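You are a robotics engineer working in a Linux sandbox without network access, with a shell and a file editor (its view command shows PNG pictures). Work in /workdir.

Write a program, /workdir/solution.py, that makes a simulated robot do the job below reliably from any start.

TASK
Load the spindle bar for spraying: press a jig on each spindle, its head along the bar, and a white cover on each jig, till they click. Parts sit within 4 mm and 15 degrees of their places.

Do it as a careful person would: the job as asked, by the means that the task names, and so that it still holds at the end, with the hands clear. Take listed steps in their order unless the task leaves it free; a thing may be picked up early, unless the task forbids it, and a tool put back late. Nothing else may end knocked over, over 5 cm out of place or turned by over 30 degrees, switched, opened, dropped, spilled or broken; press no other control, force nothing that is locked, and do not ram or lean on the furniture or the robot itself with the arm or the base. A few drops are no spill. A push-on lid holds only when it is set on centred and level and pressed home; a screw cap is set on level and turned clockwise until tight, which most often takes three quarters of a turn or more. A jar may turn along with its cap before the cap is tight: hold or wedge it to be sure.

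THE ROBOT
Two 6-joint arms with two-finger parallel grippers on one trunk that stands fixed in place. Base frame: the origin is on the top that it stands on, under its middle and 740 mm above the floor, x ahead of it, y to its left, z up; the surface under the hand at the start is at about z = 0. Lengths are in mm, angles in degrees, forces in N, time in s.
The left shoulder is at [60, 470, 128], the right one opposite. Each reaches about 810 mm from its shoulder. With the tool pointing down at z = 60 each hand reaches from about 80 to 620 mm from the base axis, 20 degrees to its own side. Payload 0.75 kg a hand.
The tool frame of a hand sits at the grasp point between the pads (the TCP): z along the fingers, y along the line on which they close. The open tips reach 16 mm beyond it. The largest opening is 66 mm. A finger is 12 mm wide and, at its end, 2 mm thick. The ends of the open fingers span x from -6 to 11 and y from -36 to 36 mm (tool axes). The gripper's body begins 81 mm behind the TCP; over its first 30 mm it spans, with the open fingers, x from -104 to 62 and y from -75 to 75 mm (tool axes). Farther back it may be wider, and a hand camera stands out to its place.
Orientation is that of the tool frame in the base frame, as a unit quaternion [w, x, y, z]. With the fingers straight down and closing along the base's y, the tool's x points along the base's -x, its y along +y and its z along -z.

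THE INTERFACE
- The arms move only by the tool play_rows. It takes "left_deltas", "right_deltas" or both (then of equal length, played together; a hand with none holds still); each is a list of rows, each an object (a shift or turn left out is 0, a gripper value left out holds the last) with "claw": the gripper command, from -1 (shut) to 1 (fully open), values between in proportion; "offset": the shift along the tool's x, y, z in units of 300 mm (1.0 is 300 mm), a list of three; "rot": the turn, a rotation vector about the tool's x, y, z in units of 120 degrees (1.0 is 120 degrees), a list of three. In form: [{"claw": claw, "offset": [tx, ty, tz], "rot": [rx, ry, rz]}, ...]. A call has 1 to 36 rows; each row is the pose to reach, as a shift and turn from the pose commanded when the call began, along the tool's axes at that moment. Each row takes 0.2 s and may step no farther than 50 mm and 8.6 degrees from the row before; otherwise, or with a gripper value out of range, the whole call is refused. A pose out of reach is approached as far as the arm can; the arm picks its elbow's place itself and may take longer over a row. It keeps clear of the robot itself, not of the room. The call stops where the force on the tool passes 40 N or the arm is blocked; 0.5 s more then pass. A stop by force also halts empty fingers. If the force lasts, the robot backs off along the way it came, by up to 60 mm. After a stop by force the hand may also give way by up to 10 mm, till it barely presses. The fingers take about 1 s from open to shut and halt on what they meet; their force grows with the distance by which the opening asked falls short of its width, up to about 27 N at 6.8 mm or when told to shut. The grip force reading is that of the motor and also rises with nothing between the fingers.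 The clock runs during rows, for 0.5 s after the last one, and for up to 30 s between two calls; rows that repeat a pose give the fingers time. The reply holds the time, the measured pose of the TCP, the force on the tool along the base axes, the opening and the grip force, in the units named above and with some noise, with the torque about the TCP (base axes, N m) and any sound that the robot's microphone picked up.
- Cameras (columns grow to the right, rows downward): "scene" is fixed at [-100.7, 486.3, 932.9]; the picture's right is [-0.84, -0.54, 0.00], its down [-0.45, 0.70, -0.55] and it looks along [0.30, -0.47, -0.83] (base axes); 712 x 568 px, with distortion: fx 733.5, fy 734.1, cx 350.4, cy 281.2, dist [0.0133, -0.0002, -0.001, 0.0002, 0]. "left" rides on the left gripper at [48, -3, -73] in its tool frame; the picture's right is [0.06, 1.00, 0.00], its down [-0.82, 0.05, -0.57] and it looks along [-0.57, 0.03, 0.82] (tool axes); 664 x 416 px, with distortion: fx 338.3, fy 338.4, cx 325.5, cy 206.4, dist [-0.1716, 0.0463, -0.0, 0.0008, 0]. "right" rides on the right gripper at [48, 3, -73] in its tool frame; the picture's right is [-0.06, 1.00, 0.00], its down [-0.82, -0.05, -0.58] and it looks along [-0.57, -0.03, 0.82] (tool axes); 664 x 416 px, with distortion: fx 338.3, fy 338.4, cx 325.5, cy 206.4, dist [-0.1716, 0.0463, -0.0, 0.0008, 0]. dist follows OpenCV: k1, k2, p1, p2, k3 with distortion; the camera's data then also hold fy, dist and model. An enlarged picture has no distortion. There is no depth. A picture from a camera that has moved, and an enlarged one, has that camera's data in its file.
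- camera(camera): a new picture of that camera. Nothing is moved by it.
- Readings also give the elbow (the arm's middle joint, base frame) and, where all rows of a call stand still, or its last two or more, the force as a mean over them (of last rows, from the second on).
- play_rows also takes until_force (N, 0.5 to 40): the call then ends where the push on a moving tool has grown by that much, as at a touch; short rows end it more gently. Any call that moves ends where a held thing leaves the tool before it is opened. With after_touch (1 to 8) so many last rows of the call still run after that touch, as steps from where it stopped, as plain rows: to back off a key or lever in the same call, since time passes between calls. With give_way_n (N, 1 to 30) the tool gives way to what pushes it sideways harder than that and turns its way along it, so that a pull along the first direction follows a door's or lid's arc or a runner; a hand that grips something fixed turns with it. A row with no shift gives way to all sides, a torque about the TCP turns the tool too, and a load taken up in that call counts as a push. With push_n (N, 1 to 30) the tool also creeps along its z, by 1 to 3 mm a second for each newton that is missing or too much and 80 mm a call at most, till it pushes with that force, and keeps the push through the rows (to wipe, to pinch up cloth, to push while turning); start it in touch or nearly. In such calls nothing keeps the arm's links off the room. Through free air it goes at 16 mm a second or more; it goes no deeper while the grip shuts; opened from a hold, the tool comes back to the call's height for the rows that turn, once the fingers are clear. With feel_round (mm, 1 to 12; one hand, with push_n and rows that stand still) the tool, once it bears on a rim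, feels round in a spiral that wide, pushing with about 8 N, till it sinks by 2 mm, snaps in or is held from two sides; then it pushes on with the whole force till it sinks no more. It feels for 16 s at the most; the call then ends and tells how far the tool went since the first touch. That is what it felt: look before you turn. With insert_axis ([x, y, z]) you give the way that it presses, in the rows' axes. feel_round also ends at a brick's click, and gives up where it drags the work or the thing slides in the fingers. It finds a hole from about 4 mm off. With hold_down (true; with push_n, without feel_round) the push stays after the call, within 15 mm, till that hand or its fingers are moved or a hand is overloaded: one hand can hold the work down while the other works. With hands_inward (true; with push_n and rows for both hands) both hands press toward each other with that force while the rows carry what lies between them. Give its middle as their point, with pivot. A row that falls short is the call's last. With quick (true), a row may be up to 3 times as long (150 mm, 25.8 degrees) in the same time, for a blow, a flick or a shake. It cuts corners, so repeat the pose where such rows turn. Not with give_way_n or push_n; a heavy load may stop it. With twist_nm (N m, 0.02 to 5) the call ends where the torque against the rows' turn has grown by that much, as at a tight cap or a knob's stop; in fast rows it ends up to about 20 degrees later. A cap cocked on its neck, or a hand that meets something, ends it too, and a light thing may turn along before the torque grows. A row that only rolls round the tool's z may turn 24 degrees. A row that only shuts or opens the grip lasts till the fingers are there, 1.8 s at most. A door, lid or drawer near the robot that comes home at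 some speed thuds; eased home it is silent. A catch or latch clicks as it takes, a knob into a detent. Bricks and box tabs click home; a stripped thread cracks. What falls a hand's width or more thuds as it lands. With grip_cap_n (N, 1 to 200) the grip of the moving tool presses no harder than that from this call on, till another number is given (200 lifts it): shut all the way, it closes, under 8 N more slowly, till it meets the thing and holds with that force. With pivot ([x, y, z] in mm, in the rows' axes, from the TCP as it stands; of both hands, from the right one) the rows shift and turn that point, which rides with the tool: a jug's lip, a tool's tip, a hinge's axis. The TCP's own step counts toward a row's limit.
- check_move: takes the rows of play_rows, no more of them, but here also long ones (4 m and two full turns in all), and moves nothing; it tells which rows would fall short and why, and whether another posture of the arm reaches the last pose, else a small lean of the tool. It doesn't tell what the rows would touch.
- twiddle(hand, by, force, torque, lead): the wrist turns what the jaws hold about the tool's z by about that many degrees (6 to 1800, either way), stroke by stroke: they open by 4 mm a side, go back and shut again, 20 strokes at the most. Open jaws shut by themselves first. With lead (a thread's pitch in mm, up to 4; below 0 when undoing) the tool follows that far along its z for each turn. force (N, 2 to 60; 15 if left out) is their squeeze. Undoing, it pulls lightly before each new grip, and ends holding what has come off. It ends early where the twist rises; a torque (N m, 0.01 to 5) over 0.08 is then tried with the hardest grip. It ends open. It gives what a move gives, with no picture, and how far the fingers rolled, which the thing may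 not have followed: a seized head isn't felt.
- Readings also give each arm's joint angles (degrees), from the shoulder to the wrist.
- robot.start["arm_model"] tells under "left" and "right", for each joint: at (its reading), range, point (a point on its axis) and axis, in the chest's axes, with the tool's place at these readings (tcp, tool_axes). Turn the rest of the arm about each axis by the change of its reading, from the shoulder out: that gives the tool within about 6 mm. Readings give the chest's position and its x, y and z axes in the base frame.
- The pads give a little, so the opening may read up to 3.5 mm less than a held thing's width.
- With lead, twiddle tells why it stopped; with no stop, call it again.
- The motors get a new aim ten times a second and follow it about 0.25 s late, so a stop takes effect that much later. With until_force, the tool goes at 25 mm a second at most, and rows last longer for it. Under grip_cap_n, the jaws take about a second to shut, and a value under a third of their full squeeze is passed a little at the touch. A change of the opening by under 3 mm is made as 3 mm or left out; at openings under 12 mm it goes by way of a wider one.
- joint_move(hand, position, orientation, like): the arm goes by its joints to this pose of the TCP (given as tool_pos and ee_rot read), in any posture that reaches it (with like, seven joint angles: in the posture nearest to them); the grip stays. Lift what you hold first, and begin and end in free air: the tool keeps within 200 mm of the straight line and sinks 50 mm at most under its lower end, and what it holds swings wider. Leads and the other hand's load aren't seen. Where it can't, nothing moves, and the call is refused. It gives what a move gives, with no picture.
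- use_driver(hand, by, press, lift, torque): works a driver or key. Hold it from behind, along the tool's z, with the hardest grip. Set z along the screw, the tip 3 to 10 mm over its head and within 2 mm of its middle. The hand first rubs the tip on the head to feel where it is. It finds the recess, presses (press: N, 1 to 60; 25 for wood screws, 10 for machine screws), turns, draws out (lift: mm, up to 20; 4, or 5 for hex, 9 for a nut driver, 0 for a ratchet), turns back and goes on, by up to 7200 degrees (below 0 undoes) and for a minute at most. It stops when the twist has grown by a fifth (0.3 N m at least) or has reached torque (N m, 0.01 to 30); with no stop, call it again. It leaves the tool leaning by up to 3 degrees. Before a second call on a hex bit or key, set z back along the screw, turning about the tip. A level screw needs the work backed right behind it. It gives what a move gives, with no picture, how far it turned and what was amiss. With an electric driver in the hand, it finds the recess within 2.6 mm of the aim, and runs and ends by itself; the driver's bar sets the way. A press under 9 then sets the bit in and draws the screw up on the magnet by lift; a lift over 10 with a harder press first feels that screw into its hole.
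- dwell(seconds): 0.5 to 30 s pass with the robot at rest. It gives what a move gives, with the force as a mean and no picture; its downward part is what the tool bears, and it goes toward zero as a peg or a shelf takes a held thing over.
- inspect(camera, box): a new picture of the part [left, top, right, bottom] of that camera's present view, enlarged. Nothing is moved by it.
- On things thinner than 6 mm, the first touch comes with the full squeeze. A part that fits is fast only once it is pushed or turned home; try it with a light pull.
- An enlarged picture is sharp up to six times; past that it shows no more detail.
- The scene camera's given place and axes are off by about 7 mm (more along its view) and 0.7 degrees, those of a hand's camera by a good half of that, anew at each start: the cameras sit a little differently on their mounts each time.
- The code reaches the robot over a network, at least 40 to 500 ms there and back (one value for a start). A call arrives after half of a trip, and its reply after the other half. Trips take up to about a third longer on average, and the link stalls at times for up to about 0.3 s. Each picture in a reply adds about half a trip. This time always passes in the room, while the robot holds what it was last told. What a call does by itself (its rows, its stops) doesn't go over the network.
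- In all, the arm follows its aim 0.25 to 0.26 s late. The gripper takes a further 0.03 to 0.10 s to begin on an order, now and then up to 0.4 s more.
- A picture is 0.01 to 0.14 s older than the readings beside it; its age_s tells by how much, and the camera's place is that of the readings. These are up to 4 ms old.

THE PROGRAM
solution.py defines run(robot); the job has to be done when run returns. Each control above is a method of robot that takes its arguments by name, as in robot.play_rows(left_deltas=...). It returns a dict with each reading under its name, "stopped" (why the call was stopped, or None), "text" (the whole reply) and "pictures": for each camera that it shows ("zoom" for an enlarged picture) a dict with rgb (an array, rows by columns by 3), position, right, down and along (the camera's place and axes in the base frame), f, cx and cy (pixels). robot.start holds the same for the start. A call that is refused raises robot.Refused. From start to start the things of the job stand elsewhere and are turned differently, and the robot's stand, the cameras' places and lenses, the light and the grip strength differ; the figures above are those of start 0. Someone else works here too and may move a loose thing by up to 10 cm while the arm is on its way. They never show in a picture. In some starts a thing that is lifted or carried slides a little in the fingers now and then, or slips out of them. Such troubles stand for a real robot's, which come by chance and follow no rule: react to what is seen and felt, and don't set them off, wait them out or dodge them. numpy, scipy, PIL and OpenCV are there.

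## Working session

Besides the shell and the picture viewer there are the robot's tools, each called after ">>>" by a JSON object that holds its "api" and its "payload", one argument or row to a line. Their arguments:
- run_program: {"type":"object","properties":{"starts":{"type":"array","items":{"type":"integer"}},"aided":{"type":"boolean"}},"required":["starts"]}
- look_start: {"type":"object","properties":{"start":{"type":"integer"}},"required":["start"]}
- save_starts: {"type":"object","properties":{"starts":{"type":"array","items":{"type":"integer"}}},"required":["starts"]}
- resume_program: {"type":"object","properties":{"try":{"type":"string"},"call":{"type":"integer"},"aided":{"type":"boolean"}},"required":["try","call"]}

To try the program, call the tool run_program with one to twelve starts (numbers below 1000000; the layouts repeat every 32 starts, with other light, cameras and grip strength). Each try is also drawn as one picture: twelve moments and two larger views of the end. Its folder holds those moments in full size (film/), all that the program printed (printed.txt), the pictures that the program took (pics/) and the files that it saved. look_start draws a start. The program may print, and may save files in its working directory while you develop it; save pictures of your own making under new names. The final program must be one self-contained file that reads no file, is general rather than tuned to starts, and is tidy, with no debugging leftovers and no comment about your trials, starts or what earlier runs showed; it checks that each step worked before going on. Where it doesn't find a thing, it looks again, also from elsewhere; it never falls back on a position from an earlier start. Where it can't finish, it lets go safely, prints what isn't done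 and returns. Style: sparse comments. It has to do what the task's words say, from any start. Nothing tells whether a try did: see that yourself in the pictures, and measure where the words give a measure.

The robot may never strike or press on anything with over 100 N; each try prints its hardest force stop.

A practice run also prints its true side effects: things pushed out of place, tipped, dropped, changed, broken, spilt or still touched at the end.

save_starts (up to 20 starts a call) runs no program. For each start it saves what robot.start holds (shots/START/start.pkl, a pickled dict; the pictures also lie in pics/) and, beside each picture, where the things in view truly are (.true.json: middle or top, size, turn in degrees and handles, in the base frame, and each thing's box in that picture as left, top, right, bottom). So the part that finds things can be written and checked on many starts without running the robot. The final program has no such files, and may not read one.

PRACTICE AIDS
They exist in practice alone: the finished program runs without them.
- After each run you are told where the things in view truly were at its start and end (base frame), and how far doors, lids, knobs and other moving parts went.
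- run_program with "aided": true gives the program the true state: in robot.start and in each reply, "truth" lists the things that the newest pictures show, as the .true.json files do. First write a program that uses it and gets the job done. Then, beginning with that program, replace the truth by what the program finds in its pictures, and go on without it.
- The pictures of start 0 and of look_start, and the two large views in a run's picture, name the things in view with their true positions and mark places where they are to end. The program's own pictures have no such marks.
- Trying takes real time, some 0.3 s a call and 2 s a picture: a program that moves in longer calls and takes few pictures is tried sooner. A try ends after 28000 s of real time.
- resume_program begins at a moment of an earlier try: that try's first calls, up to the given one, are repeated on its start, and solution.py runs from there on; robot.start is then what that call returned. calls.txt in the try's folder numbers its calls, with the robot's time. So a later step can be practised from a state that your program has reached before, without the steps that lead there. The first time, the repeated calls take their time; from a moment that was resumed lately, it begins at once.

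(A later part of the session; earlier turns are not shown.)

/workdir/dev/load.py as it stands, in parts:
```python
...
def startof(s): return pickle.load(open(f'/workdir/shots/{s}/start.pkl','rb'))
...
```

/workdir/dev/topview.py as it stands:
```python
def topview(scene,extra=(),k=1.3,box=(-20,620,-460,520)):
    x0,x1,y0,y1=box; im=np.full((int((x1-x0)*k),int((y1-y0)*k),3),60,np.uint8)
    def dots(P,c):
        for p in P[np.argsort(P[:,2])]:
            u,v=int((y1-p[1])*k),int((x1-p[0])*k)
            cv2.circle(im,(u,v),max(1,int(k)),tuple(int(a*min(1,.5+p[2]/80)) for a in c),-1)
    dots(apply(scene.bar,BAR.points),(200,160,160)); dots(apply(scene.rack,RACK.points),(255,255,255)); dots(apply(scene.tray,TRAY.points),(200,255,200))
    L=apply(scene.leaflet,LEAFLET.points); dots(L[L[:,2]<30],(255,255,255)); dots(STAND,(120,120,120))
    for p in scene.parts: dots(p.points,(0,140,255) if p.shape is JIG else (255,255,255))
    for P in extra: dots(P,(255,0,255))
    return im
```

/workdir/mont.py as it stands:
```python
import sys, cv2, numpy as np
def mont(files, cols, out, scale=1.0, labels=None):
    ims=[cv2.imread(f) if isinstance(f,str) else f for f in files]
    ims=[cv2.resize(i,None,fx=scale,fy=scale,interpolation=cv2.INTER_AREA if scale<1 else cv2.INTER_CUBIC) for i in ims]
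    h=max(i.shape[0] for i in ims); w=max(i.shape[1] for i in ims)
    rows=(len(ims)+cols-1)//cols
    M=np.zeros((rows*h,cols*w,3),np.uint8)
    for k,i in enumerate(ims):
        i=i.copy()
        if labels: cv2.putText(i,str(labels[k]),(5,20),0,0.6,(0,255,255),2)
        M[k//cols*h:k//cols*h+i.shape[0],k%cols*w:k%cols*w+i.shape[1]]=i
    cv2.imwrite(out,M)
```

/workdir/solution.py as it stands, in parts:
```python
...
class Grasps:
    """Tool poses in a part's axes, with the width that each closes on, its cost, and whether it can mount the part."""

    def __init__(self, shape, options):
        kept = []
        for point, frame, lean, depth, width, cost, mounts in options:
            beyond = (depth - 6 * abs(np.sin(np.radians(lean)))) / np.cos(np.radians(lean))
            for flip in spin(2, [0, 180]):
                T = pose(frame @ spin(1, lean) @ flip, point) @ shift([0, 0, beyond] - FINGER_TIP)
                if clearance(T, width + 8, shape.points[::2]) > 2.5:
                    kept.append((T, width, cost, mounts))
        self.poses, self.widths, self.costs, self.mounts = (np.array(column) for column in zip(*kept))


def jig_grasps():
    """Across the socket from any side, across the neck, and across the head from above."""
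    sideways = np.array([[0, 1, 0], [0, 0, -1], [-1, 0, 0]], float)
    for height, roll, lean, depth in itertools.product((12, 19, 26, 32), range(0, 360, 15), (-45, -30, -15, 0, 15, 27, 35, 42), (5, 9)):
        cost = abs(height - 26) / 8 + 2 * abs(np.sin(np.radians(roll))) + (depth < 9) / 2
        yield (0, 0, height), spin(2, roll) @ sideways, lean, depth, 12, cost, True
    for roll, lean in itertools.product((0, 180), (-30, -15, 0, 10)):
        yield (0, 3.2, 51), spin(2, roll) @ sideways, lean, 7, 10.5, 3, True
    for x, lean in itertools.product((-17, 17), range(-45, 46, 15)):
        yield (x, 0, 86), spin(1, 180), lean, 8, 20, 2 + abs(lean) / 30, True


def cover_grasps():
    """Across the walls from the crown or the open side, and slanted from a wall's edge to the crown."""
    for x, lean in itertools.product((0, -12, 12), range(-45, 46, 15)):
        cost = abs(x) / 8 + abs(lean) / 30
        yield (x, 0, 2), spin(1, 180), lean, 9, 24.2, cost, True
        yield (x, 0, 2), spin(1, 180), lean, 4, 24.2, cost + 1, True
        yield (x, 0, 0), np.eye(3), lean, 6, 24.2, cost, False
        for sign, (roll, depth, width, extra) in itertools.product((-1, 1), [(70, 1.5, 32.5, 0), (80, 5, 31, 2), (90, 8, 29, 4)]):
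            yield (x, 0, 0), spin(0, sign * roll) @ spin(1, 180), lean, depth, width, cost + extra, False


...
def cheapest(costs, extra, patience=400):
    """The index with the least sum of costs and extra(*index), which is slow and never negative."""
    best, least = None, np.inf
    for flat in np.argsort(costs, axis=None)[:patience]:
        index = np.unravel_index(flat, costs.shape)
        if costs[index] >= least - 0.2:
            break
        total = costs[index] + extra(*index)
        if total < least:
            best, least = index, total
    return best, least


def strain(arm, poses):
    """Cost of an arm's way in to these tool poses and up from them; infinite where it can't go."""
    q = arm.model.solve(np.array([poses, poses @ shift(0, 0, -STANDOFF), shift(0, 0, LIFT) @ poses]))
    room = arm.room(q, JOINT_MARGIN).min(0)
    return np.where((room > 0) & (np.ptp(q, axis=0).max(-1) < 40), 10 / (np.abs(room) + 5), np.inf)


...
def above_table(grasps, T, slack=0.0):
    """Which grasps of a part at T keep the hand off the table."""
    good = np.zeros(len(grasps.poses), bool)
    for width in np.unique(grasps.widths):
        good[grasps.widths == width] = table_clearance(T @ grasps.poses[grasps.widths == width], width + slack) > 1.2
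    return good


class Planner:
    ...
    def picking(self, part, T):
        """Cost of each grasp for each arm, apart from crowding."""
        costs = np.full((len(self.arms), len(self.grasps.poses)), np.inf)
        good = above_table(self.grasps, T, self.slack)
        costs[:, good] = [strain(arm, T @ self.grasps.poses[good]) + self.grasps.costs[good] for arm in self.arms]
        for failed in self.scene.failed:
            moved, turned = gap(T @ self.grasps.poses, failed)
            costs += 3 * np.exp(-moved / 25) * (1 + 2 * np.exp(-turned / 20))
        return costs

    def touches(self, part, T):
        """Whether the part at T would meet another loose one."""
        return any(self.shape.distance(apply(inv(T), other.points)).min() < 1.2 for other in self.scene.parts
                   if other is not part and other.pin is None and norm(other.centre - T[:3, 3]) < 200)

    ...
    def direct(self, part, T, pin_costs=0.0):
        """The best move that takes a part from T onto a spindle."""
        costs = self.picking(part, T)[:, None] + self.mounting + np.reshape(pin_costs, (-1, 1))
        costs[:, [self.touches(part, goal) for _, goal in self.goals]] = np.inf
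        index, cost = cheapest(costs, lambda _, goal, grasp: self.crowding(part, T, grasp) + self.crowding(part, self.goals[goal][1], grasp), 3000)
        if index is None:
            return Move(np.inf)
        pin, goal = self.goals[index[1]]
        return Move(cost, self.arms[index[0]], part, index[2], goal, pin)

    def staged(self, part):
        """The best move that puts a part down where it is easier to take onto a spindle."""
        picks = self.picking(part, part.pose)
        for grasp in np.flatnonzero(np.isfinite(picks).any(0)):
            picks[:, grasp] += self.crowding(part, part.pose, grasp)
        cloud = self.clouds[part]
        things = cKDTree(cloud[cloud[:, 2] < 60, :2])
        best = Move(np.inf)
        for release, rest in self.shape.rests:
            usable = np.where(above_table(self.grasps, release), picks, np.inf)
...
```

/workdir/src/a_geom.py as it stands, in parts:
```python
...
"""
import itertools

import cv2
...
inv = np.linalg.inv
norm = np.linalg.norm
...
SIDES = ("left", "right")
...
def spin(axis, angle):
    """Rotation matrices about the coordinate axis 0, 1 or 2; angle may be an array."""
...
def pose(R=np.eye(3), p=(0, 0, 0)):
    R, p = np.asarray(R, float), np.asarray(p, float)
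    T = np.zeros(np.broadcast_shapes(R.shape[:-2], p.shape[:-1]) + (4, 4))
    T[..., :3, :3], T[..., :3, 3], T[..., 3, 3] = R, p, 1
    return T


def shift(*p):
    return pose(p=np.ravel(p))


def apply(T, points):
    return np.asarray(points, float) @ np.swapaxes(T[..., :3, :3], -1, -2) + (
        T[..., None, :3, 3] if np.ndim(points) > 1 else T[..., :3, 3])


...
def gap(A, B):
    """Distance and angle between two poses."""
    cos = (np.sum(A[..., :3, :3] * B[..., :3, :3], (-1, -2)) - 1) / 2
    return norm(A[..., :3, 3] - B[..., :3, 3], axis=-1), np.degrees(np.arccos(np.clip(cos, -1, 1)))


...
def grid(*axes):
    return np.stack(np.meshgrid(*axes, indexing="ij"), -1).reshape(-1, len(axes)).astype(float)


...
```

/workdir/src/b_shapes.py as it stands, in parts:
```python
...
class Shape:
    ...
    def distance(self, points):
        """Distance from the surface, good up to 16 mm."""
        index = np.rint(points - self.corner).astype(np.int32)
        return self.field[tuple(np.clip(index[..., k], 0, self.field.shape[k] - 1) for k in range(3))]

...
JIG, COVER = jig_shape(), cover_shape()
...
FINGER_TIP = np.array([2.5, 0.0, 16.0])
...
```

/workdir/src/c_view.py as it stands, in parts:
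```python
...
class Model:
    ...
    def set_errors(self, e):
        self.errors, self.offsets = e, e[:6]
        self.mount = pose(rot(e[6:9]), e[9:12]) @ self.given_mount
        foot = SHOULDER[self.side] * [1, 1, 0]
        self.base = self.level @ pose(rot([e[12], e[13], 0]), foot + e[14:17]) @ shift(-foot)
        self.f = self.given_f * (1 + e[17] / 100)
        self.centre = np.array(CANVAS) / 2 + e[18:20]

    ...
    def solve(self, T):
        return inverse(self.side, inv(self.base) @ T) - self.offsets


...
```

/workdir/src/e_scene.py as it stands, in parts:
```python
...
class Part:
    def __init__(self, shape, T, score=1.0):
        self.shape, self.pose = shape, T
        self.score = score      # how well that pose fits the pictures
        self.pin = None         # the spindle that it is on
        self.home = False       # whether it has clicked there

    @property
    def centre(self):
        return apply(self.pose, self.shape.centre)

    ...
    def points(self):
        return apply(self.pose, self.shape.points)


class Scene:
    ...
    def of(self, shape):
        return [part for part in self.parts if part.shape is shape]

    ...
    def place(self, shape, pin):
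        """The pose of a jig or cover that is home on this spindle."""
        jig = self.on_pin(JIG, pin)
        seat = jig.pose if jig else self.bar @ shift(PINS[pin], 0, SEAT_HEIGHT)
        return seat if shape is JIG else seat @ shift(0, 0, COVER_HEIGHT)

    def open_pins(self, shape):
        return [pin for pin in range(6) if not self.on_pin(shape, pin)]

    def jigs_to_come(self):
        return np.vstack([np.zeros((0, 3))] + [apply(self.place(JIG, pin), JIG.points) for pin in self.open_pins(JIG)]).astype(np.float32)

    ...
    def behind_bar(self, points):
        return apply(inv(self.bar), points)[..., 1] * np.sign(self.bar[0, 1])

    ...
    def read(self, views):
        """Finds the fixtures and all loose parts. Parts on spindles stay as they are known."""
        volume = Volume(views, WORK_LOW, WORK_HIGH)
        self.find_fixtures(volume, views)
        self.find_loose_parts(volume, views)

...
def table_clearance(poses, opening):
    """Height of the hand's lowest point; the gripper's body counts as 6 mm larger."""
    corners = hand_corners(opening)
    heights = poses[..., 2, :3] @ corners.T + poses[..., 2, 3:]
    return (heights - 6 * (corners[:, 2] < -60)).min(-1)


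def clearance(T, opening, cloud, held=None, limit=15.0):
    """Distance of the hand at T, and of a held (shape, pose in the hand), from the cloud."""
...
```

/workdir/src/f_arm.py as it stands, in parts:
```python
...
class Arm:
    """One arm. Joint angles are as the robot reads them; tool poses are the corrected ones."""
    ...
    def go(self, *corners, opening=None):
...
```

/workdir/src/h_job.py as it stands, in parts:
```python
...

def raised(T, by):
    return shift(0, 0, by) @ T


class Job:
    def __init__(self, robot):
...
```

```bash
cd /workdir && cp src/g_plan.py old/g_plan_v1.py && cp src/h_job.py old/h_job_v1.py && cat > src/g_plan.py <<'E'


# ---------------------------------------------------------------- grasps and rests

STANDOFF, LIFT = 45.0, 50.0


class Grasps:
    """Tool poses in a part's axes, with the width that each closes on, its cost, and whether it can mount the part."""

    def __init__(self, rows):
        self.rows = list(rows)
        self.poses, self.widths, self.costs, self.mounts = (np.array(column) for column in zip(*self.rows))

    def above_table(self, T, slack=0.0):
        """Which grasps of a part at T keep the hand off the table."""
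        good = np.zeros(len(self.poses), bool)
        for width in np.unique(self.widths):
            good[self.widths == width] = table_clearance(T @ self.poses[self.widths == width], width + slack) > 1.2
        return good


def grasp_rows(shape, point, frame, lean, depth, width, cost, mounts):
    """Both ways round, the hand leans in over a point of the part with its fingertips by depth beyond it."""
    beyond = (depth - 6 * abs(np.sin(np.radians(lean)))) / np.cos(np.radians(lean))
    for flip in spin(2, [0, 180]):
        T = pose(frame @ spin(1, lean) @ flip, point) @ shift([0, 0, beyond] - FINGER_TIP)
        if clearance(T, width + 8, shape.points[::2]) > 2.5:
            yield T, width, cost + 2 * (shape is JIG and T[2, 0] > 0.3 and T[2, 3] < 60), mounts


def jig_grasps():
    """Across the socket from any side, across the neck, and across the head from above."""
    sideways = np.array([[0, 1, 0], [0, 0, -1], [-1, 0, 0]], float)
    for height, roll, lean, depth in itertools.product((12, 19, 26, 32), range(0, 360, 15), (-45, -30, -15, 0, 15, 27, 35, 42), (5, 9)):
        cost = abs(height - 26) / 8 + 2 * abs(np.sin(np.radians(roll))) + (depth < 9) / 2
        yield from grasp_rows(JIG, (0, 0, height), spin(2, roll) @ sideways, lean, depth, 12, cost, True)
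    for roll, lean in itertools.product((0, 180), (-30, -15, 0, 10)):
        yield from grasp_rows(JIG, (0, 3.2, 51), spin(2, roll) @ sideways, lean, 7, 10.5, 3, True)
    for x, lean in itertools.product((-17, 17), range(-45, 46, 15)):
        yield from grasp_rows(JIG, (x, 0, 86), spin(1, 180), lean, 8, 20, 2 + abs(lean) / 30, True)


def cover_grasps():
    """Across the walls from the crown or the open side, and slanted from a wall's edge to the crown."""
    for x, lean in itertools.product((0, -12, 12), range(-45, 46, 15)):
        cost = abs(x) / 8 + abs(lean) / 30
        yield from grasp_rows(COVER, (x, 0, 2), spin(1, 180), lean, 9, 24.2, cost, True)
        yield from grasp_rows(COVER, (x, 0, 2), spin(1, 180), lean, 4, 24.2, cost + 1, True)
        yield from grasp_rows(COVER, (x, 0, 0), np.eye(3), lean, 6, 24.2, cost, False)
        for sign, (roll, depth, width, extra) in itertools.product((-1, 1), [(70, 1.5, 32.5, 0), (80, 5, 31, 2), (90, 8, 29, 4)]):
            yield from grasp_rows(COVER, (x, 0, 0), spin(0, sign * roll) @ spin(1, 180), lean, depth, width, cost + extra + abs(lean) / 20, False)


JIG.grasps, COVER.grasps = Grasps(jig_grasps()), Grasps(cover_grasps())

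# Ways to put a part on the table: its pose when it is let go, and the pose that it then takes.
JIG.rests = np.array([[pose(spin(0, 87), (0, 50, 6.4))] * 2, [pose(spin(0, -90), (0, -50, 10.5))] * 2])
STANDING = shift(0, 0, 15.8)
COVER.rests = np.array([[STANDING] * 2] + [[pose(spin(0, 90 * s), (0, 0, 12.1))] * 2 for s in (-1, 1)] + [
    [pose(spin(0, 22 * s), (0, -12 * s, 0)) @ shift(0, 12 * s, 0) @ STANDING, STANDING] for s in (-1, 1)])
SPOTS = (pose(p=grid(np.arange(120, 361, 40), np.arange(-360, 401, 40), [0]))[:, None] @ pose(spin(2, np.arange(0, 360, 30)))).reshape(-1, 4, 4)
SHARED_SPOT = np.array([240.0, 0, 0])


# ---------------------------------------------------------------- planning

JOINT_MARGIN = np.array([4, 4, 18, 6, 4, 6])
HALF_TURNS = pose(spin(2, [0, 180]))
WIDE, NARROW = 12.0, 7.0        # by how much the fingers open beyond the part


class Move:
    """An arm takes a part with a grasp and lets it go at goal: on a spindle, or on the table, where it comes to rest."""

    def __init__(self, cost, arm=None, part=None, grasp=None, goal=None, pin=None, rest=None):
        self.cost, self.arm, self.part, self.grasp = cost, arm, part, grasp
        self.goal, self.pin, self.rest = goal, pin, rest


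def cheapest(costs, extra, patience):
    """The index with the least sum of costs and extra(*index), which is slow and never negative."""
    best, least = None, np.inf
    for flat in np.argsort(costs, axis=None)[:patience]:
        index = np.unravel_index(flat, costs.shape)
        if costs[index] >= least - 0.2:
            break
        total = costs[index] + extra(*index)
        if total < least:
            best, least = index, total
    return best, least


def strain(arm, poses):
    """Cost of an arm's way in to these tool poses and up from them; infinite where it can't go."""
    q = arm.model.solve(np.array([poses, poses @ shift(0, 0, -STANDOFF), raised(poses, LIFT)]))
    room = arm.room(q, JOINT_MARGIN).min(0)
    return np.where((room > 0) & (np.ptp(q, axis=0).max(-1) < 40), 10 / (np.abs(room) + 5), np.inf)


@functools.lru_cache(maxsize=None)
def spot_strains(arm, shape, rest):
    """The grasps that can mount a part from this rest, and their costs at each spot."""
    T, grasps = shape.rests[rest, 1], shape.grasps
    good = np.flatnonzero(grasps.mounts & grasps.above_table(T, WIDE))
    costs = [strain(arm, SPOTS @ T @ grasps.poses[grasp]) + grasps.costs[grasp] for grasp in good]
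    return good, np.reshape(costs, (len(good), len(SPOTS))).astype(np.float32)


def crowding(T, width, cloud, picking=True):
    """Cost of how close the hand passes things on its way in to T and up from it, and the opening to have there."""
    options = [(np.inf, width + NARROW)]
    cloud = cloud[norm(cloud - apply(T, [0, 0, -120]), axis=1) < 215]
    for opening, extra in ((width + NARROW, 2.5), (width + WIDE, 0)):
        if picking and table_clearance(T, opening) < 1.2:
            break
        least = 8.0
        for leg in [(T @ shift(0, 0, -back), opening) for back in (0, 15, 30, STANDOFF)] + [(raised(T, up), width) for up in (LIFT / 2, LIFT)]:
            least = min(least, clearance(*leg, cloud, limit=8.0))
            if least < -1.5:
                return min(options)
        options.append((extra + (8 - least) / 1.5 + 4 * max(0, 2 - least), opening))
    return min(options)


class Planner:
    """Finds moves for the loose parts of one shape; if an arm holds one, for that part as it is held."""

    def __init__(self, scene, arms, shape):
        self.scene, self.arms, self.shape, self.grasps = scene, arms, shape, shape.grasps
        self.parts = [part for part in scene.of(shape) if part.pin is None]
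        self.holder = next((arm for arm in arms if arm.held), None)
        if self.holder:
            part, in_hand = self.holder.held
            self.parts = [part]
            mounts = shape is JIG or (abs(in_hand[1, 1]) > 0.9 and in_hand[2, 2] < -0.5)
            self.grasps = Grasps(self.grasps.rows + [(inv(in_hand), self.holder.opening, np.inf, mounts)])
        self.to_come = scene.jigs_to_come()
        self.clouds = {part: scene.cloud(part) for part in self.parts}
        self.goals = [(pin, scene.place(shape, pin) @ turn) for pin in scene.open_pins(shape) for turn in HALF_TURNS]
        self.mounting = np.array([[np.where(self.grasps.mounts & self.grasps.above_table(goal), strain(arm, goal @ self.grasps.poses), np.inf)
                                   for _, goal in self.goals] for arm in arms]).reshape(len(arms), len(self.goals), len(self.grasps.poses))
        self.known = {}

    def crowding(self, part, T, grasp, picking=True, later=False):
        """With later, also the jigs that are still to be mounted are in the way."""
        if self.holder and T is part.pose:
            return 0.0
        key = part, T.tobytes(), grasp, picking, later
        if key not in self.known:
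            cloud = np.vstack([self.clouds[part], self.to_come]) if later else self.clouds[part]
            self.known[key] = crowding(T @ self.grasps.poses[grasp], self.grasps.widths[grasp], cloud, picking)[0]
        return self.known[key]

    def picking(self, part, T):
        """Cost of each grasp for each arm, apart from crowding."""
        costs = np.full((len(self.arms), len(self.grasps.poses)), np.inf)
        if self.holder and T is part.pose:
            costs[self.arms.index(self.holder), -1] = 0
            return costs
        good = self.grasps.above_table(T, NARROW)
        costs[:, good] = [strain(arm, T @ self.grasps.poses[good]) + self.grasps.costs[good] for arm in self.arms]
        for failed in self.scene.failed:
            moved, turned = gap(T @ self.grasps.poses, failed)
            costs += 2 * np.exp(-moved / 25) * (1 + 3 * np.exp(-turned / 20))
        return costs

    def best_pick(self, part, later=False):
        return cheapest(self.picking(part, part.pose), lambda _, grasp: self.crowding(part, part.pose, grasp, later=later), 600)

    def hemmed_in(self):
        """The parts that jigs on the open spindles would make hard to take, each with its best grasp and opening."""
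        found = {}
        for part in self.parts:
            if len(self.to_come) and self.scene.behind_bar(part.centre) > -200:
                index, cost = self.best_pick(part)
                if self.best_pick(part, later=True)[1] > cost + 3:
                    found[part] = part.pose @ self.grasps.poses[index[1]], self.grasps.widths[index[1]]
        return found

    def touches(self, part, T):
        """Whether the part at T would meet another loose one."""
        return any(self.shape.distance(apply(inv(T), other.points)).min() < 1.2 for other in self.scene.parts
                   if other is not part and other.pin is None and norm(other.centre - T[:3, 3]) < 200)

    def risk(self, part):
        """Cost of taking a part that lies under another one, or whose pose is in doubt."""
        buried = not self.holder and any(self.touches(part, raised(part.pose, up)) for up in (7, 14, 25))
        return 8.0 * buried + 60 * max(0, 0.48 - part.score)

    def direct(self, part, T, pin_costs=np.zeros(6), later=False):
        """The best move that takes a part from T onto a spindle."""
        costs = self.picking(part, T)[:, None] + self.mounting + pin_costs[[pin for pin, _ in self.goals], None]
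        costs[:, [self.touches(part, goal) for _, goal in self.goals]] = np.inf
        index, cost = cheapest(costs, lambda _, goal, grasp: self.crowding(part, T, grasp, True, later)
                               + self.crowding(part, self.goals[goal][1], grasp, False, later), 3000)
        if index is None:
            return Move(np.inf)
        pin, goal = self.goals[index[1]]
        return Move(cost, self.arms[index[0]], part, self.grasps.rows[index[2]], goal, pin)

    def staged(self, part):
        """The best move that puts a part down where it is easier to take onto a spindle."""
        picks = self.picking(part, part.pose)
        limit = self.best_pick(part)[1] + 8
        for grasp in np.flatnonzero(picks.min(0) < limit):
            picks[:, grasp] += self.crowding(part, part.pose, grasp)
        picks[picks >= limit] = np.inf
        cloud = self.clouds[part]
        things = cKDTree(cloud[cloud[:, 2] < 60, :2])
        best = Move(np.inf)
        for k, (release, rest) in enumerate(self.shape.rests):
            usable = np.where(self.grasps.above_table(raised(release, 2.5 * bool(self.holder))), picks, np.inf)
            options = [np.unravel_index(flat, picks.shape) for flat in np.argsort(usable, axis=None)[:16] if np.isfinite(usable.flat[flat])]
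            if not options:
                continue
            footprints = apply(SPOTS @ rest, self.shape.points[::len(self.shape.points) // 25])[..., :2]
            free = things.query(footprints, distance_upper_bound=30)[0].min(1) > 20
            spots = SPOTS[free]
            onward = detour = 25 + norm(spots[:, :3, 3] - SHARED_SPOT, axis=1) / 25
            for arm, mounting in zip(self.arms, self.mounting.min(1, initial=np.inf)):
                good, costs = spot_strains(arm, self.shape, k)
                onward = np.minimum(onward, (costs[:, free] + mounting[good, None]).min(0, initial=np.inf))
            costs = np.array([picks[arm, grasp] + strain(self.arms[arm], spots @ release @ self.grasps.poses[grasp]) for arm, grasp in options])
            costs += onward + norm(spots[:, :3, 3] - part.centre, axis=1) / 300 + 5 + 3 * part.moves

            @functools.lru_cache(maxsize=None)
            def hindrance(spot):
                return max(0, min(detour[spot], self.direct(part, spots[spot] @ rest, later=self.shape is COVER).cost) - onward[spot])

            def extra(option, spot):
                close = self.crowding(part, spots[spot] @ release, options[option][1], False)
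                return close if np.isinf(close) else close + hindrance(spot)

            index, cost = cheapest(np.where(costs < best.cost, costs, np.inf), extra, 150)
            if cost < best.cost:
                arm, grasp = options[index[0]]
                best = Move(cost, self.arms[arm], part, self.grasps.rows[grasp], spots[index[1]] @ release, rest=spots[index[1]] @ rest)
        return best

    def pin_costs(self):
        """Spindles that many parts can reach are kept for later."""
        parts = [part for part in self.scene.of(self.shape) if part.pin is None and not (self.holder and part in self.parts)]
        demand = np.zeros(6)
        for part in parts:
            reachable = np.isfinite(self.picking(part, part.pose)[:, None] + self.mounting).any((0, 2))
            demand[[pin for (pin, _), good in zip(self.goals, reachable) if good]] += 1
        return 0.7 * (demand - demand[demand > 0].min(initial=6)).clip(0)

    def best_move(self, parts, mount=True, pin_costs=lambda part: 0):
        """The best move of any of these parts; without mount they are only put down elsewhere."""
        moves, shared = [Move(np.inf)], self.pin_costs()
        for part in parts if mount else []:
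            moves.append(self.direct(part, part.pose, shared + pin_costs(part)))
            moves[-1].cost += self.risk(part)
        for part in parts:
            if min(move.cost for move in moves) > self.best_pick(part)[1] + self.risk(part) + 8:
                moves.append(self.staged(part))
                moves[-1].cost += self.risk(part)
        return min(moves, key=lambda move: move.cost)


def next_move(scene, arms):
    """Jigs come before covers, but what the mounted jigs would hem in is taken out first."""
    due = JIG if scene.open_pins(JIG) else COVER
    planners = {shape: Planner(scene, arms, shape) for shape in (JIG, COVER)}
    hemmed = {**planners[JIG].hemmed_in(), **planners[COVER].hemmed_in()}

    def pin_costs(part):
        blocked = [any(crowding(T, width, apply(scene.place(JIG, pin), JIG.points))[0] > 4 for other, (T, width) in hemmed.items() if other is not part)
                   for pin in range(6)]
        return 20.0 * np.array(blocked)

    def among(parts, mount=True):
        return min((planner.best_move([part for part in parts if part.shape is shape], mount and shape is due, pin_costs)
                    for shape, planner in planners.items()), key=lambda move: move.cost)

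    move = among(hemmed)
    if move.part is None:
        move = among(planners[due].parts)
    if move.part is None:
        move = among([other for other in scene.parts if other.pin is None and any(
            0 < norm(other.centre - part.centre) < 130 for part in planners[due].parts)], False)
    return move
E
python - <<'E'
s=open('/workdir/src/a_geom.py').read()
s=s.replace("import itertools\n","import functools\nimport itertools\n")
s=s.replace("def apply(T, points):","def raised(T, by):\n    return shift(0, 0, by) @ T\n\n\ndef apply(T, points):")
open('/workdir/src/a_geom.py','w').write(s)
s=open('/workdir/src/h_job.py').read()
s=s.replace("def raised(T, by):\n    return shift(0, 0, by) @ T\n\n\n","")
open('/workdir/src/h_job.py','w').write(s)
s=open('/workdir/src/e_scene.py').read()
s=s.replace("        self.home = False       # whether it has clicked there\n","        self.home = False       # whether it has clicked there\n        self.moves = 0          # how often it has been put down\n")
open('/workdir/src/e_scene.py','w').write(s)
E
cat > dev/plansim.py <<'E'
exec(open('/workdir/dev/load.py').read())
def cached(s):
    c=pickle.load(open(f'/workdir/cache/{s}.pkl','rb')); scene=Scene(); rob=types.SimpleNamespace(start=startof(s))
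    arms=[Arm(rob,x,scene) for x in SIDES]
    scene.bar,scene.rack,scene.tray,scene.leaflet=c['fix']; scene.parts=[Part(JIG if j else COVER,T,sc) for (j,T),sc in zip(c['parts'],c['scores'])]
    for a in arms: a.model.level=c['level']; a.model.set_errors(c['errors'][a.side])
    return scene,arms
def gname(T): return f"tip{np.round(apply(T,FINGER_TIP)).astype(int)} a{np.round(T[:3,2],1)} x{np.round(T[:3,0],1)}"
if __name__=='__main__':
  for s in map(int,sys.argv[2:]):
    scene,arms=cached(s); out=[]; T0=time.time()
    for it in range(40):
        if not scene.open_pins(COVER): break
        t=time.time(); m=next_move(scene,arms)
        if m.part is None: out.append('STUCK'+str([('JC'[p.shape is COVER],p.centre.round().astype(int).tolist()) for p in scene.parts if p.pin is None])); break
        k='JC'[m.part.shape is COVER]; pick=crowding(m.part.pose@m.grasp[0],m.grasp[1],scene.cloud(m.part))
        if sys.argv[1]=='v': print(s,k,m.arm.side[0],m.part.centre.round(),'->',m.pin if m.rest is None else (m.rest[:2,3].round(),m.goal[2,2].round(2)),f'{m.cost:.1f} pick {pick[0]:.1f}',gname(m.grasp[0]),f'{time.time()-t:.1f}s')
        out.append(f"{k}{'s' if m.pin is None else m.pin}:{m.cost:.0f}"+(f'({pick[0]:.0f})' if pick[0]>6 else ''))
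        m.part.pose=m.goal if m.rest is None else m.rest; m.part.pin=m.pin; m.part.moves+=1; m.part.score=1
    print(s,len(out),' '.join(out),f'{time.time()-T0:.0f}s',flush=True)
E
export OMP_NUM_THREADS=1 OPENBLAS_NUM_THREADS=1; timeout 500 python dev/plansim.py v 2
```

```text
2 J l [369.  31.   8.] -> 3 3.8 pick 0.0 tip[ 0 -2 25] a[ 0.  -0.9 -0.5] x[ 0.   0.5 -0.9] 1.8s
2 J l [139. 287.   8.] -> 4 2.9 pick 0.0 tip[ 0 -2 25] a[ 0.  -0.8 -0.6] x[ 0.   0.6 -0.8] 2.8s
2 J l [183.  18.   9.] -> 2 5.1 pick 2.4 tip[ 0 -3 31] a[ 0.  -1.  -0.3] x[ 0.   0.3 -1. ] 2.9s
2 J l [430. 199.  31.] -> (array([ 70., 160.]), np.float64(0.0)) 8.2 pick 0.0 tip[ 0  5 31] a[0.  0.7 0.7] x[ 0.   0.7 -0.7] 6.9s
2 J l [120. 160.  11.] -> 5 1.8 pick 0.0 tip[ 0  6 22] a[ 0.   0.8 -0.6] x[-0.  -0.6 -0.8] 1.9s
2 J l [437. 353.  50.] -> (array([203., 185.]), np.float64(0.05)) 9.6 pick 0.0 tip[ 0 -2 27] a[ 0.  -0.9  0.5] x[ 0.  -0.5 -0.9] 3.4s
2 J r [160. 160.   9.] -> 0 2.1 pick 0.0 tip[ 0 -2 25] a[ 0.  -0.8 -0.6] x[ 0.   0.6 -0.8] 1.4s
2 J l [370. 120.  15.] -> (array([243., 185.]), np.float64(0.05)) 11.5 pick 0.5 tip[ 0 -2 52] a[ 0.  -1.   0.3] x[ 0.  -0.3 -1. ] 1.8s
2 J r [200. 160.   9.] -> 1 1.7 pick 0.0 tip[ 0 -1 25] a[ 0.  -0.7 -0.7] x[ 0.   0.7 -0.7] 1.1s
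2 C r [ 325. -197.   20.] -> 0 4.8 pick 3.2 tip[ 0  0 -2] a[ 0.  0. -1.] x[-1.  0. -0.] 1.8s
2 C r [ 283. -199.   20.] -> 1 5.3 pick 3.3 tip[1 0 0] a[ 0.3  0.  -1. ] x[1.  0.  0.3] 0.8s
2 C l [278.   9.  13.] -> (array([320.,   0.]), np.float64(0.93)) 6.7 pick 0.0 tip[ 0  1 -1] a[ 0.   0.9 -0.3] x[-1.  0. -0.] 1.1s
2 C l [320.   0.  16.] -> 5 0.7 pick 0.0 tip[ 0  0 -7] a[ 0.  0. -1.] x[-1.  0. -0.] 0.1s
2 C l [170. -89.  12.] -> (array([200., -40.]), np.float64(0.93)) 6.7 pick 0.0 tip[ 0 -1 -1] a[ 0.  -0.9 -0.3] x[-1. -0. -0.] 0.7s
2 C l [200. -40.  16.] -> 4 0.7 pick 0.0 tip[ 0  0 -7] a[ 0.  0. -1.] x[1. 0. 0.] 0.0s
2 C r [156.  55.  12.] -> (array([160.,  40.]), np.float64(0.93)) 7.0 pick 0.0 tip[ 0  1 -1] a[ 0.   0.9 -0.3] x[-1.  0. -0.] 0.3s
2 C l [160.  40.  16.] -> 3 0.9 pick 0.0 tip[ 0  0 -7] a[ 0.  0. -1.] x[1. 0. 0.] 0.0s
2 C r [ 209. -229.   13.] -> (array([ 200., -240.]), np.float64(0.93)) 7.3 pick 0.0 tip[ 0  1 -1] a[ 0.   0.9 -0.3] x[ 1. -0.  0.] 0.3s
2 C r [ 200. -240.   16.] -> 2 1.6 pick 0.0 tip[ 3  0 -4] a[ 0.5  0.  -0.9] x[0.9 0.  0.5] 0.0s
2 19 J3:4 J4:3 J2:5 Js:8 J5:2 Js:10 J0:2 Js:12 J1:2 C0:5 C1:5 Cs:7 C5:1 Cs:7 C4:1 Cs:7 C3:1 Cs:7 C2:2 29s
```

```bash
cd /workdir && export OMP_NUM_THREADS=1 OPENBLAS_NUM_THREADS=1; (timeout 570 python dev/plansim.py q $(seq 0 2 31) > /tmp/a.txt 2>&1 & timeout 570 python dev/plansim.py q $(seq 1 2 31) >/tmp/b.txt 2>&1; wait); sort -n /tmp/a.txt /tmp/b.txt
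```

```text
0 17 J2:7 Cs:19(10) J0:2 J3:1 J4:1 J5:2 J1:4 C5:1 C0:5 Cs:7 C1:1 Cs:7 C4:1 Cs:8 C3:1 Cs:8 C2:2 16s
1 17 J3:3 Cs:46(6) J0:2 J4:5 J2:1 J5:11 J1:3 C0:5 C1:6 Cs:6 C5:1 Cs:7 C4:1 Cs:8 C2:2 Cs:10 C3:1 31s
2 19 J3:4 J4:3 J2:5 Js:8 J5:2 Js:10 J0:2 Js:12 J1:2 C0:5 C1:5 Cs:7 C5:1 Cs:7 C4:1 Cs:7 C3:1 Cs:7 C2:2 31s
3 20 J3:7 J4:3 J2:3 J5:4 J1:2 Js:22(8) J0:2 Cs:6 C0:1 Cs:7 C5:1 Cs:7 C4:1 Cs:8 C1:1 Cs:7 C2:1 Cs:61(23) Cs:12 C3:1 13s
4 19 Js:13 J0:1 J3:2 J2:5 J4:6 J1:14 J5:5 Cs:7 C5:1 Cs:6 C0:1 Cs:7 C1:1 Cs:10 C2:1 Cs:8 C4:1 Cs:11 C3:1 17s
5 17 Cs:14 J0:1 J1:3 J4:1 J3:2 J2:10 J5:2 C0:1 Cs:7 C5:0 Cs:11 C1:1 Cs:10 C4:1 Cs:10 C3:1 STUCK[('C', [337, -150, 12])] 13s
6 6 J3:3 J2:6 J4:3 J5:3 J1:6 STUCK[('J', [170, 311, 7]), ('C', [277, -4, 13]), ('C', [371, 16, 12]), ('C', [89, -108, 12]), ('C', [193, -37, 12]), ('C', [125, 58, 14]), ('C', [284, -206, 19])] 6s
7 18 J1:2 J4:4 J3:3 J2:11 J5:2 J0:20(7) Cs:7 C0:1 Cs:7 C1:1 Cs:7 C5:1 Cs:9 C4:1 Cs:9 C2:1 Cs:11 C3:1 12s
8 19 J0:3 J3:11 J4:1 J2:2 J5:6 Js:9 J1:1 Cs:7 C0:1 Cs:7 C5:1 Cs:9 C4:1 Cs:8 C3:1 Cs:10 C1:1 Cs:14 C2:2 16s
9 17 J3:4 J2:5 Cs:15 J0:1 J4:2 J5:10 J1:17(11) C0:1 C1:6 Cs:8 C2:2 Cs:7 C5:1 Cs:6 C4:1 Cs:9 C3:1 24s
10 19 J5:7 J3:5 J1:6 J2:7 J0:9 Js:9 J4:2 Cs:8 C0:1 Cs:8 C1:1 Cs:7 C4:1 Cs:8 C2:1 Cs:8 C5:1 Cs:8 C3:1 24s
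11 19 Js:28(18) J1:1 J0:1 J3:1 J4:5 J2:9 Js:10 J5:1 C0:6 Cs:6 C5:1 Cs:9 C1:1 Cs:9 C2:1 Cs:8 C4:1 Cs:9 C3:1 19s
12 17 J3:3 J2:3 Cs:13(6) J0:1 J4:3 J5:2 Js:8 J1:1 C0:1 C1:5 C5:5 Cs:7 C4:1 Cs:9 C2:2 Cs:8 C3:1 23s
13 7 J4:6 Cs:52(6) J0:1 J3:1 J2:1 J5:3 STUCK[('J', [403, 159, 33]), ('C', [144, 74, 13]), ('C', [299, 31, 12]), ('C', [240, 40, 12]), ('C', [443, -262, 12]), ('C', [168, -245, 12]), ('C', [260, -156, 19])] 17s
14 20 J0:25(13) Cs:14 J4:2 J2:2 J5:3 Js:11 J3:2 Js:12 J1:1 C5:1 Cs:7 C0:1 Cs:7 C4:1 Cs:7 C1:1 Cs:7 C3:1 Cs:9 C2:1 15s
15 20 Cs:11 Cs:52(9) J0:1 J1:2 J5:1 J4:2 J2:4 Js:10 J3:1 C5:1 Cs:7 C0:1 Cs:7 C4:1 Cs:7 C1:1 Cs:10 C3:1 Cs:11 C2:2 16s
16 18 J3:5 Cs:13 J1:5 J2:5 J5:8 J4:8 Js:10 J0:1 C0:1 C1:5 Cs:7 C5:0 Cs:7 C4:1 Cs:7 C2:2 Cs:7 C3:1 21s
17 18 J2:4 J3:5 J4:5 Cs:15(8) J0:3 J5:2 J1:5 C0:1 Cs:6 C5:1 Cs:8 C4:1 Cs:7 C1:1 Cs:9 C3:1 Cs:9 C2:2 15s
18 19 J5:11 Cs:18(6) J0:1 J3:2 J4:2 J2:4 Js:8 J1:1 C5:1 Cs:7 C0:1 Cs:7 C1:1 Cs:7 C4:1 Cs:8 C3:1 Cs:8 C2:2 13s
19 21 Cs:12 J3:4 J5:4 J2:3 J4:3 J0:4 Js:8 J1:1 C5:1 Cs:8 C0:1 Cs:8 C1:1 Cs:7 C2:1 Cs:36 Cs:10 C4:1 Cs:41 Cs:10 C3:1 19s
20 17 J0:1 J1:1 J5:3 J2:4 Js:7 J4:1 J3:1 C0:6 Cs:6 C5:1 Cs:8 C4:1 Cs:8 C1:1 Cs:7 C2:1 STUCK[('C', [392, -86, 12])] 27s
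21 6 J3:3 J4:8 J0:2 Js:9 J2:2 STUCK[('J', [459, 157, 42]), ('J', [112, 321, 9]), ('C', [129, -25, 13]), ('C', [364, -315, 12]), ('C', [71, 186, 12]), ('C', [151, 62, 13]), ('C', [80, -251, 13]), ('C', [230, -130, 19])] 20s
22 8 Cs:44 J4:1 J0:2 J2:2 J1:5 J5:17(12) Cs:7 STUCK[('J', [420, 115, 29]), ('C', [160, 80, 12]), ('C', [302, -276, 12]), ('C', [234, 35, 13]), ('C', [160, 200, 16]), ('C', [200, -8, 13]), ('C', [249, 220, 13])] 24s
23 20 J4:7 Cs:11 Js:19(10) J0:1 J3:2 J2:2 J5:3 Js:8 J1:1 C0:1 C1:6 Cs:7 C5:1 Cs:6 C4:1 Cs:12 C3:1 Cs:38 Cs:11 C2:2 27s
24 19 J3:8 J0:2 J4:2 J2:2 Js:8 J1:1 Js:10 J5:1 C0:6 Cs:7 C1:1 Cs:7 C5:1 Cs:8 C4:1 Cs:7 C2:1 Cs:10 C3:1 14s
25 20 Cs:52(9) J3:4 J4:4 J0:11 J1:1 J5:11 J2:7 C0:5 Cs:7 C1:1 Cs:7 C5:1 Cs:10 C4:1 Cs:41 Cs:10 C3:1 Cs:51(9) Cs:11 C2:2 23s
26 20 J2:3 Cs:43 J3:2 J4:5 J5:6 Js:8 J1:2 J0:11(6) Cs:8 C0:1 Cs:7 C1:1 Cs:7 C5:1 Cs:8 C4:1 Cs:7 C3:1 Cs:11 C2:2 17s
27 17 J2:5 Cs:13(6) J1:2 J4:3 J3:2 J5:1 J0:5 C0:1 C1:6 Cs:8 C2:2 Cs:8 C5:1 Cs:7 C4:1 Cs:7 C3:1 16s
28 11 J5:4 J1:2 J0:2 J2:1 Js:8 Js:10 Js:13 Js:16 Js:19 J3:21 STUCK[('J', [472, 170, 28]), ('C', [264, -355, 12]), ('C', [363, -27, 13]), ('C', [147, -93, 13]), ('C', [230, 184, 13]), ('C', [161, -202, 12]), ('C', [287, -213, 19])] 35s
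29 16 J3:3 J1:1 J0:2 J4:1 J2:2 J5:2 C0:5 C1:5 C2:6 Cs:8 C5:1 Cs:10 C4:1 Cs:40 Cs:10 C3:1 18s
30 19 J2:5 J4:6 J0:2 J5:1 J1:4 Js:8 J3:1 C0:6 Cs:7 C1:1 Cs:7 C5:1 Cs:8 C4:1 Cs:7 C3:1 Cs:45 Cs:11 C2:2 23s
31 18 Cs:21 J0:2 J5:3 J1:4 J3:7 J4:2 Js:17 J2:1 C0:1 C1:8 Cs:8 C2:1 Cs:7 C5:1 Cs:7 C4:1 Cs:7 C3:1 33s
```

```bash
cd /workdir && cat > t.py <<'E'
exec(open('/workdir/dev/plansim.py').read().split("if __name__")[0]); exec(open('/workdir/dev/topview.py').read())
ims=[]
cases=[(5,(337,-150)),(6,(170,311)),(13,(403,159)),(20,(392,-86)),(21,(459,157)),(21,(112,321)),(22,(420,115)),(28,(472,170)),(3,None),(11,(455,-123)),(14,(245,60)),(23,(493,21))]
for s,xy in cases:
    sc,arms=cached(s)
    if xy is None:
        pl=Planner(sc,arms,COVER); part=max(pl.parts,key=lambda p:pl.best_pick(p)[1])
    else: part=min(sc.parts,key=lambda p:norm(p.centre[:2]-xy))
    c=part.centre; pl=Planner(sc,arms,part.shape); P=pl.picking(part,part.pose)
    print(s,c.round(),'x',part.pose[:3,0].round(2),'z',part.pose[:3,2].round(2),'above',pl.grasps.above_table(part.pose,NARROW).sum(),'reach',np.isfinite(P).sum(1),'best',round(pl.best_pick(part)[1],1),round(pl.best_pick(part,True)[1],1))
    im=topview(sc,[part.points[::4]],k=1.4,box=(c[0]-140,c[0]+140,c[1]-140,c[1]+140))[:390,:390].copy(); cv2.putText(im,str(s),(5,20),0,.7,(0,255,255),2); ims.append(im)
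cv2.imwrite('v/a.jpg',np.vstack([np.hstack(ims[k:k+4]) for k in range(0,len(ims),4)]))
E
python t.py
```

```text
5 [ 337. -150.   12.] x [-0.08 -1.    0.01] z [ 1.   -0.08  0.  ] above 120 reach [ 14 104] best inf inf
6 [170. 311.   7.] x [-0.07  1.   -0.  ] z [0.99 0.07 0.08] above 8 reach [0 0] best inf inf
13 [403. 159.  33.] x [ 0. -0. -1.] z [-0.63  0.78 -0.  ] above 751 reach [354  74] best 4.9 6.4
20 [392. -86.  12.] x [0.06 1.   0.  ] z [ 1.   -0.06  0.01] above 126 reach [28 80] best inf inf
21 [459. 157.  42.] x [-0.02  1.   -0.  ] z [-0.59 -0.02 -0.81] above 1003 reach [605  36] best 11.2 14.1
21 [112. 321.   9.] x [ 0.41 -0.91 -0.01] z [-0.91 -0.41  0.05] above 67 reach [0 0] best inf inf
22 [420. 115.  29.] x [ 0.22  0.72 -0.66] z [0.86 0.18 0.48] above 403 reach [258  56] best 2.5 3.7
28 [472. 170.  28.] x [-0.65  0.43 -0.63] z [0.47 0.88 0.11] above 710 reach [388  23] best 6.2 inf
3 [ 196. -280.   12.] x [ 0.99  0.16 -0.  ] z [-0.16  0.99  0.  ] above 123 reach [ 0 84] best 28.4 28.4
11 [ 453. -126.   43.] x [-0.05  1.    0.  ] z [-0.56 -0.03 -0.83] above 1013 reach [ 84 571] best 20.4 inf
14 [247.  60.  55.] x [ 1.   -0.01 -0.  ] z [0.   0.01 1.  ] above 317 reach [165 139] best 2.3 2.3
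23 [494.  20.  44.] x [ 0.09  1.   -0.  ] z [-0.52  0.05 -0.85] above 1034 reach [321 258] best 11.8 inf
```

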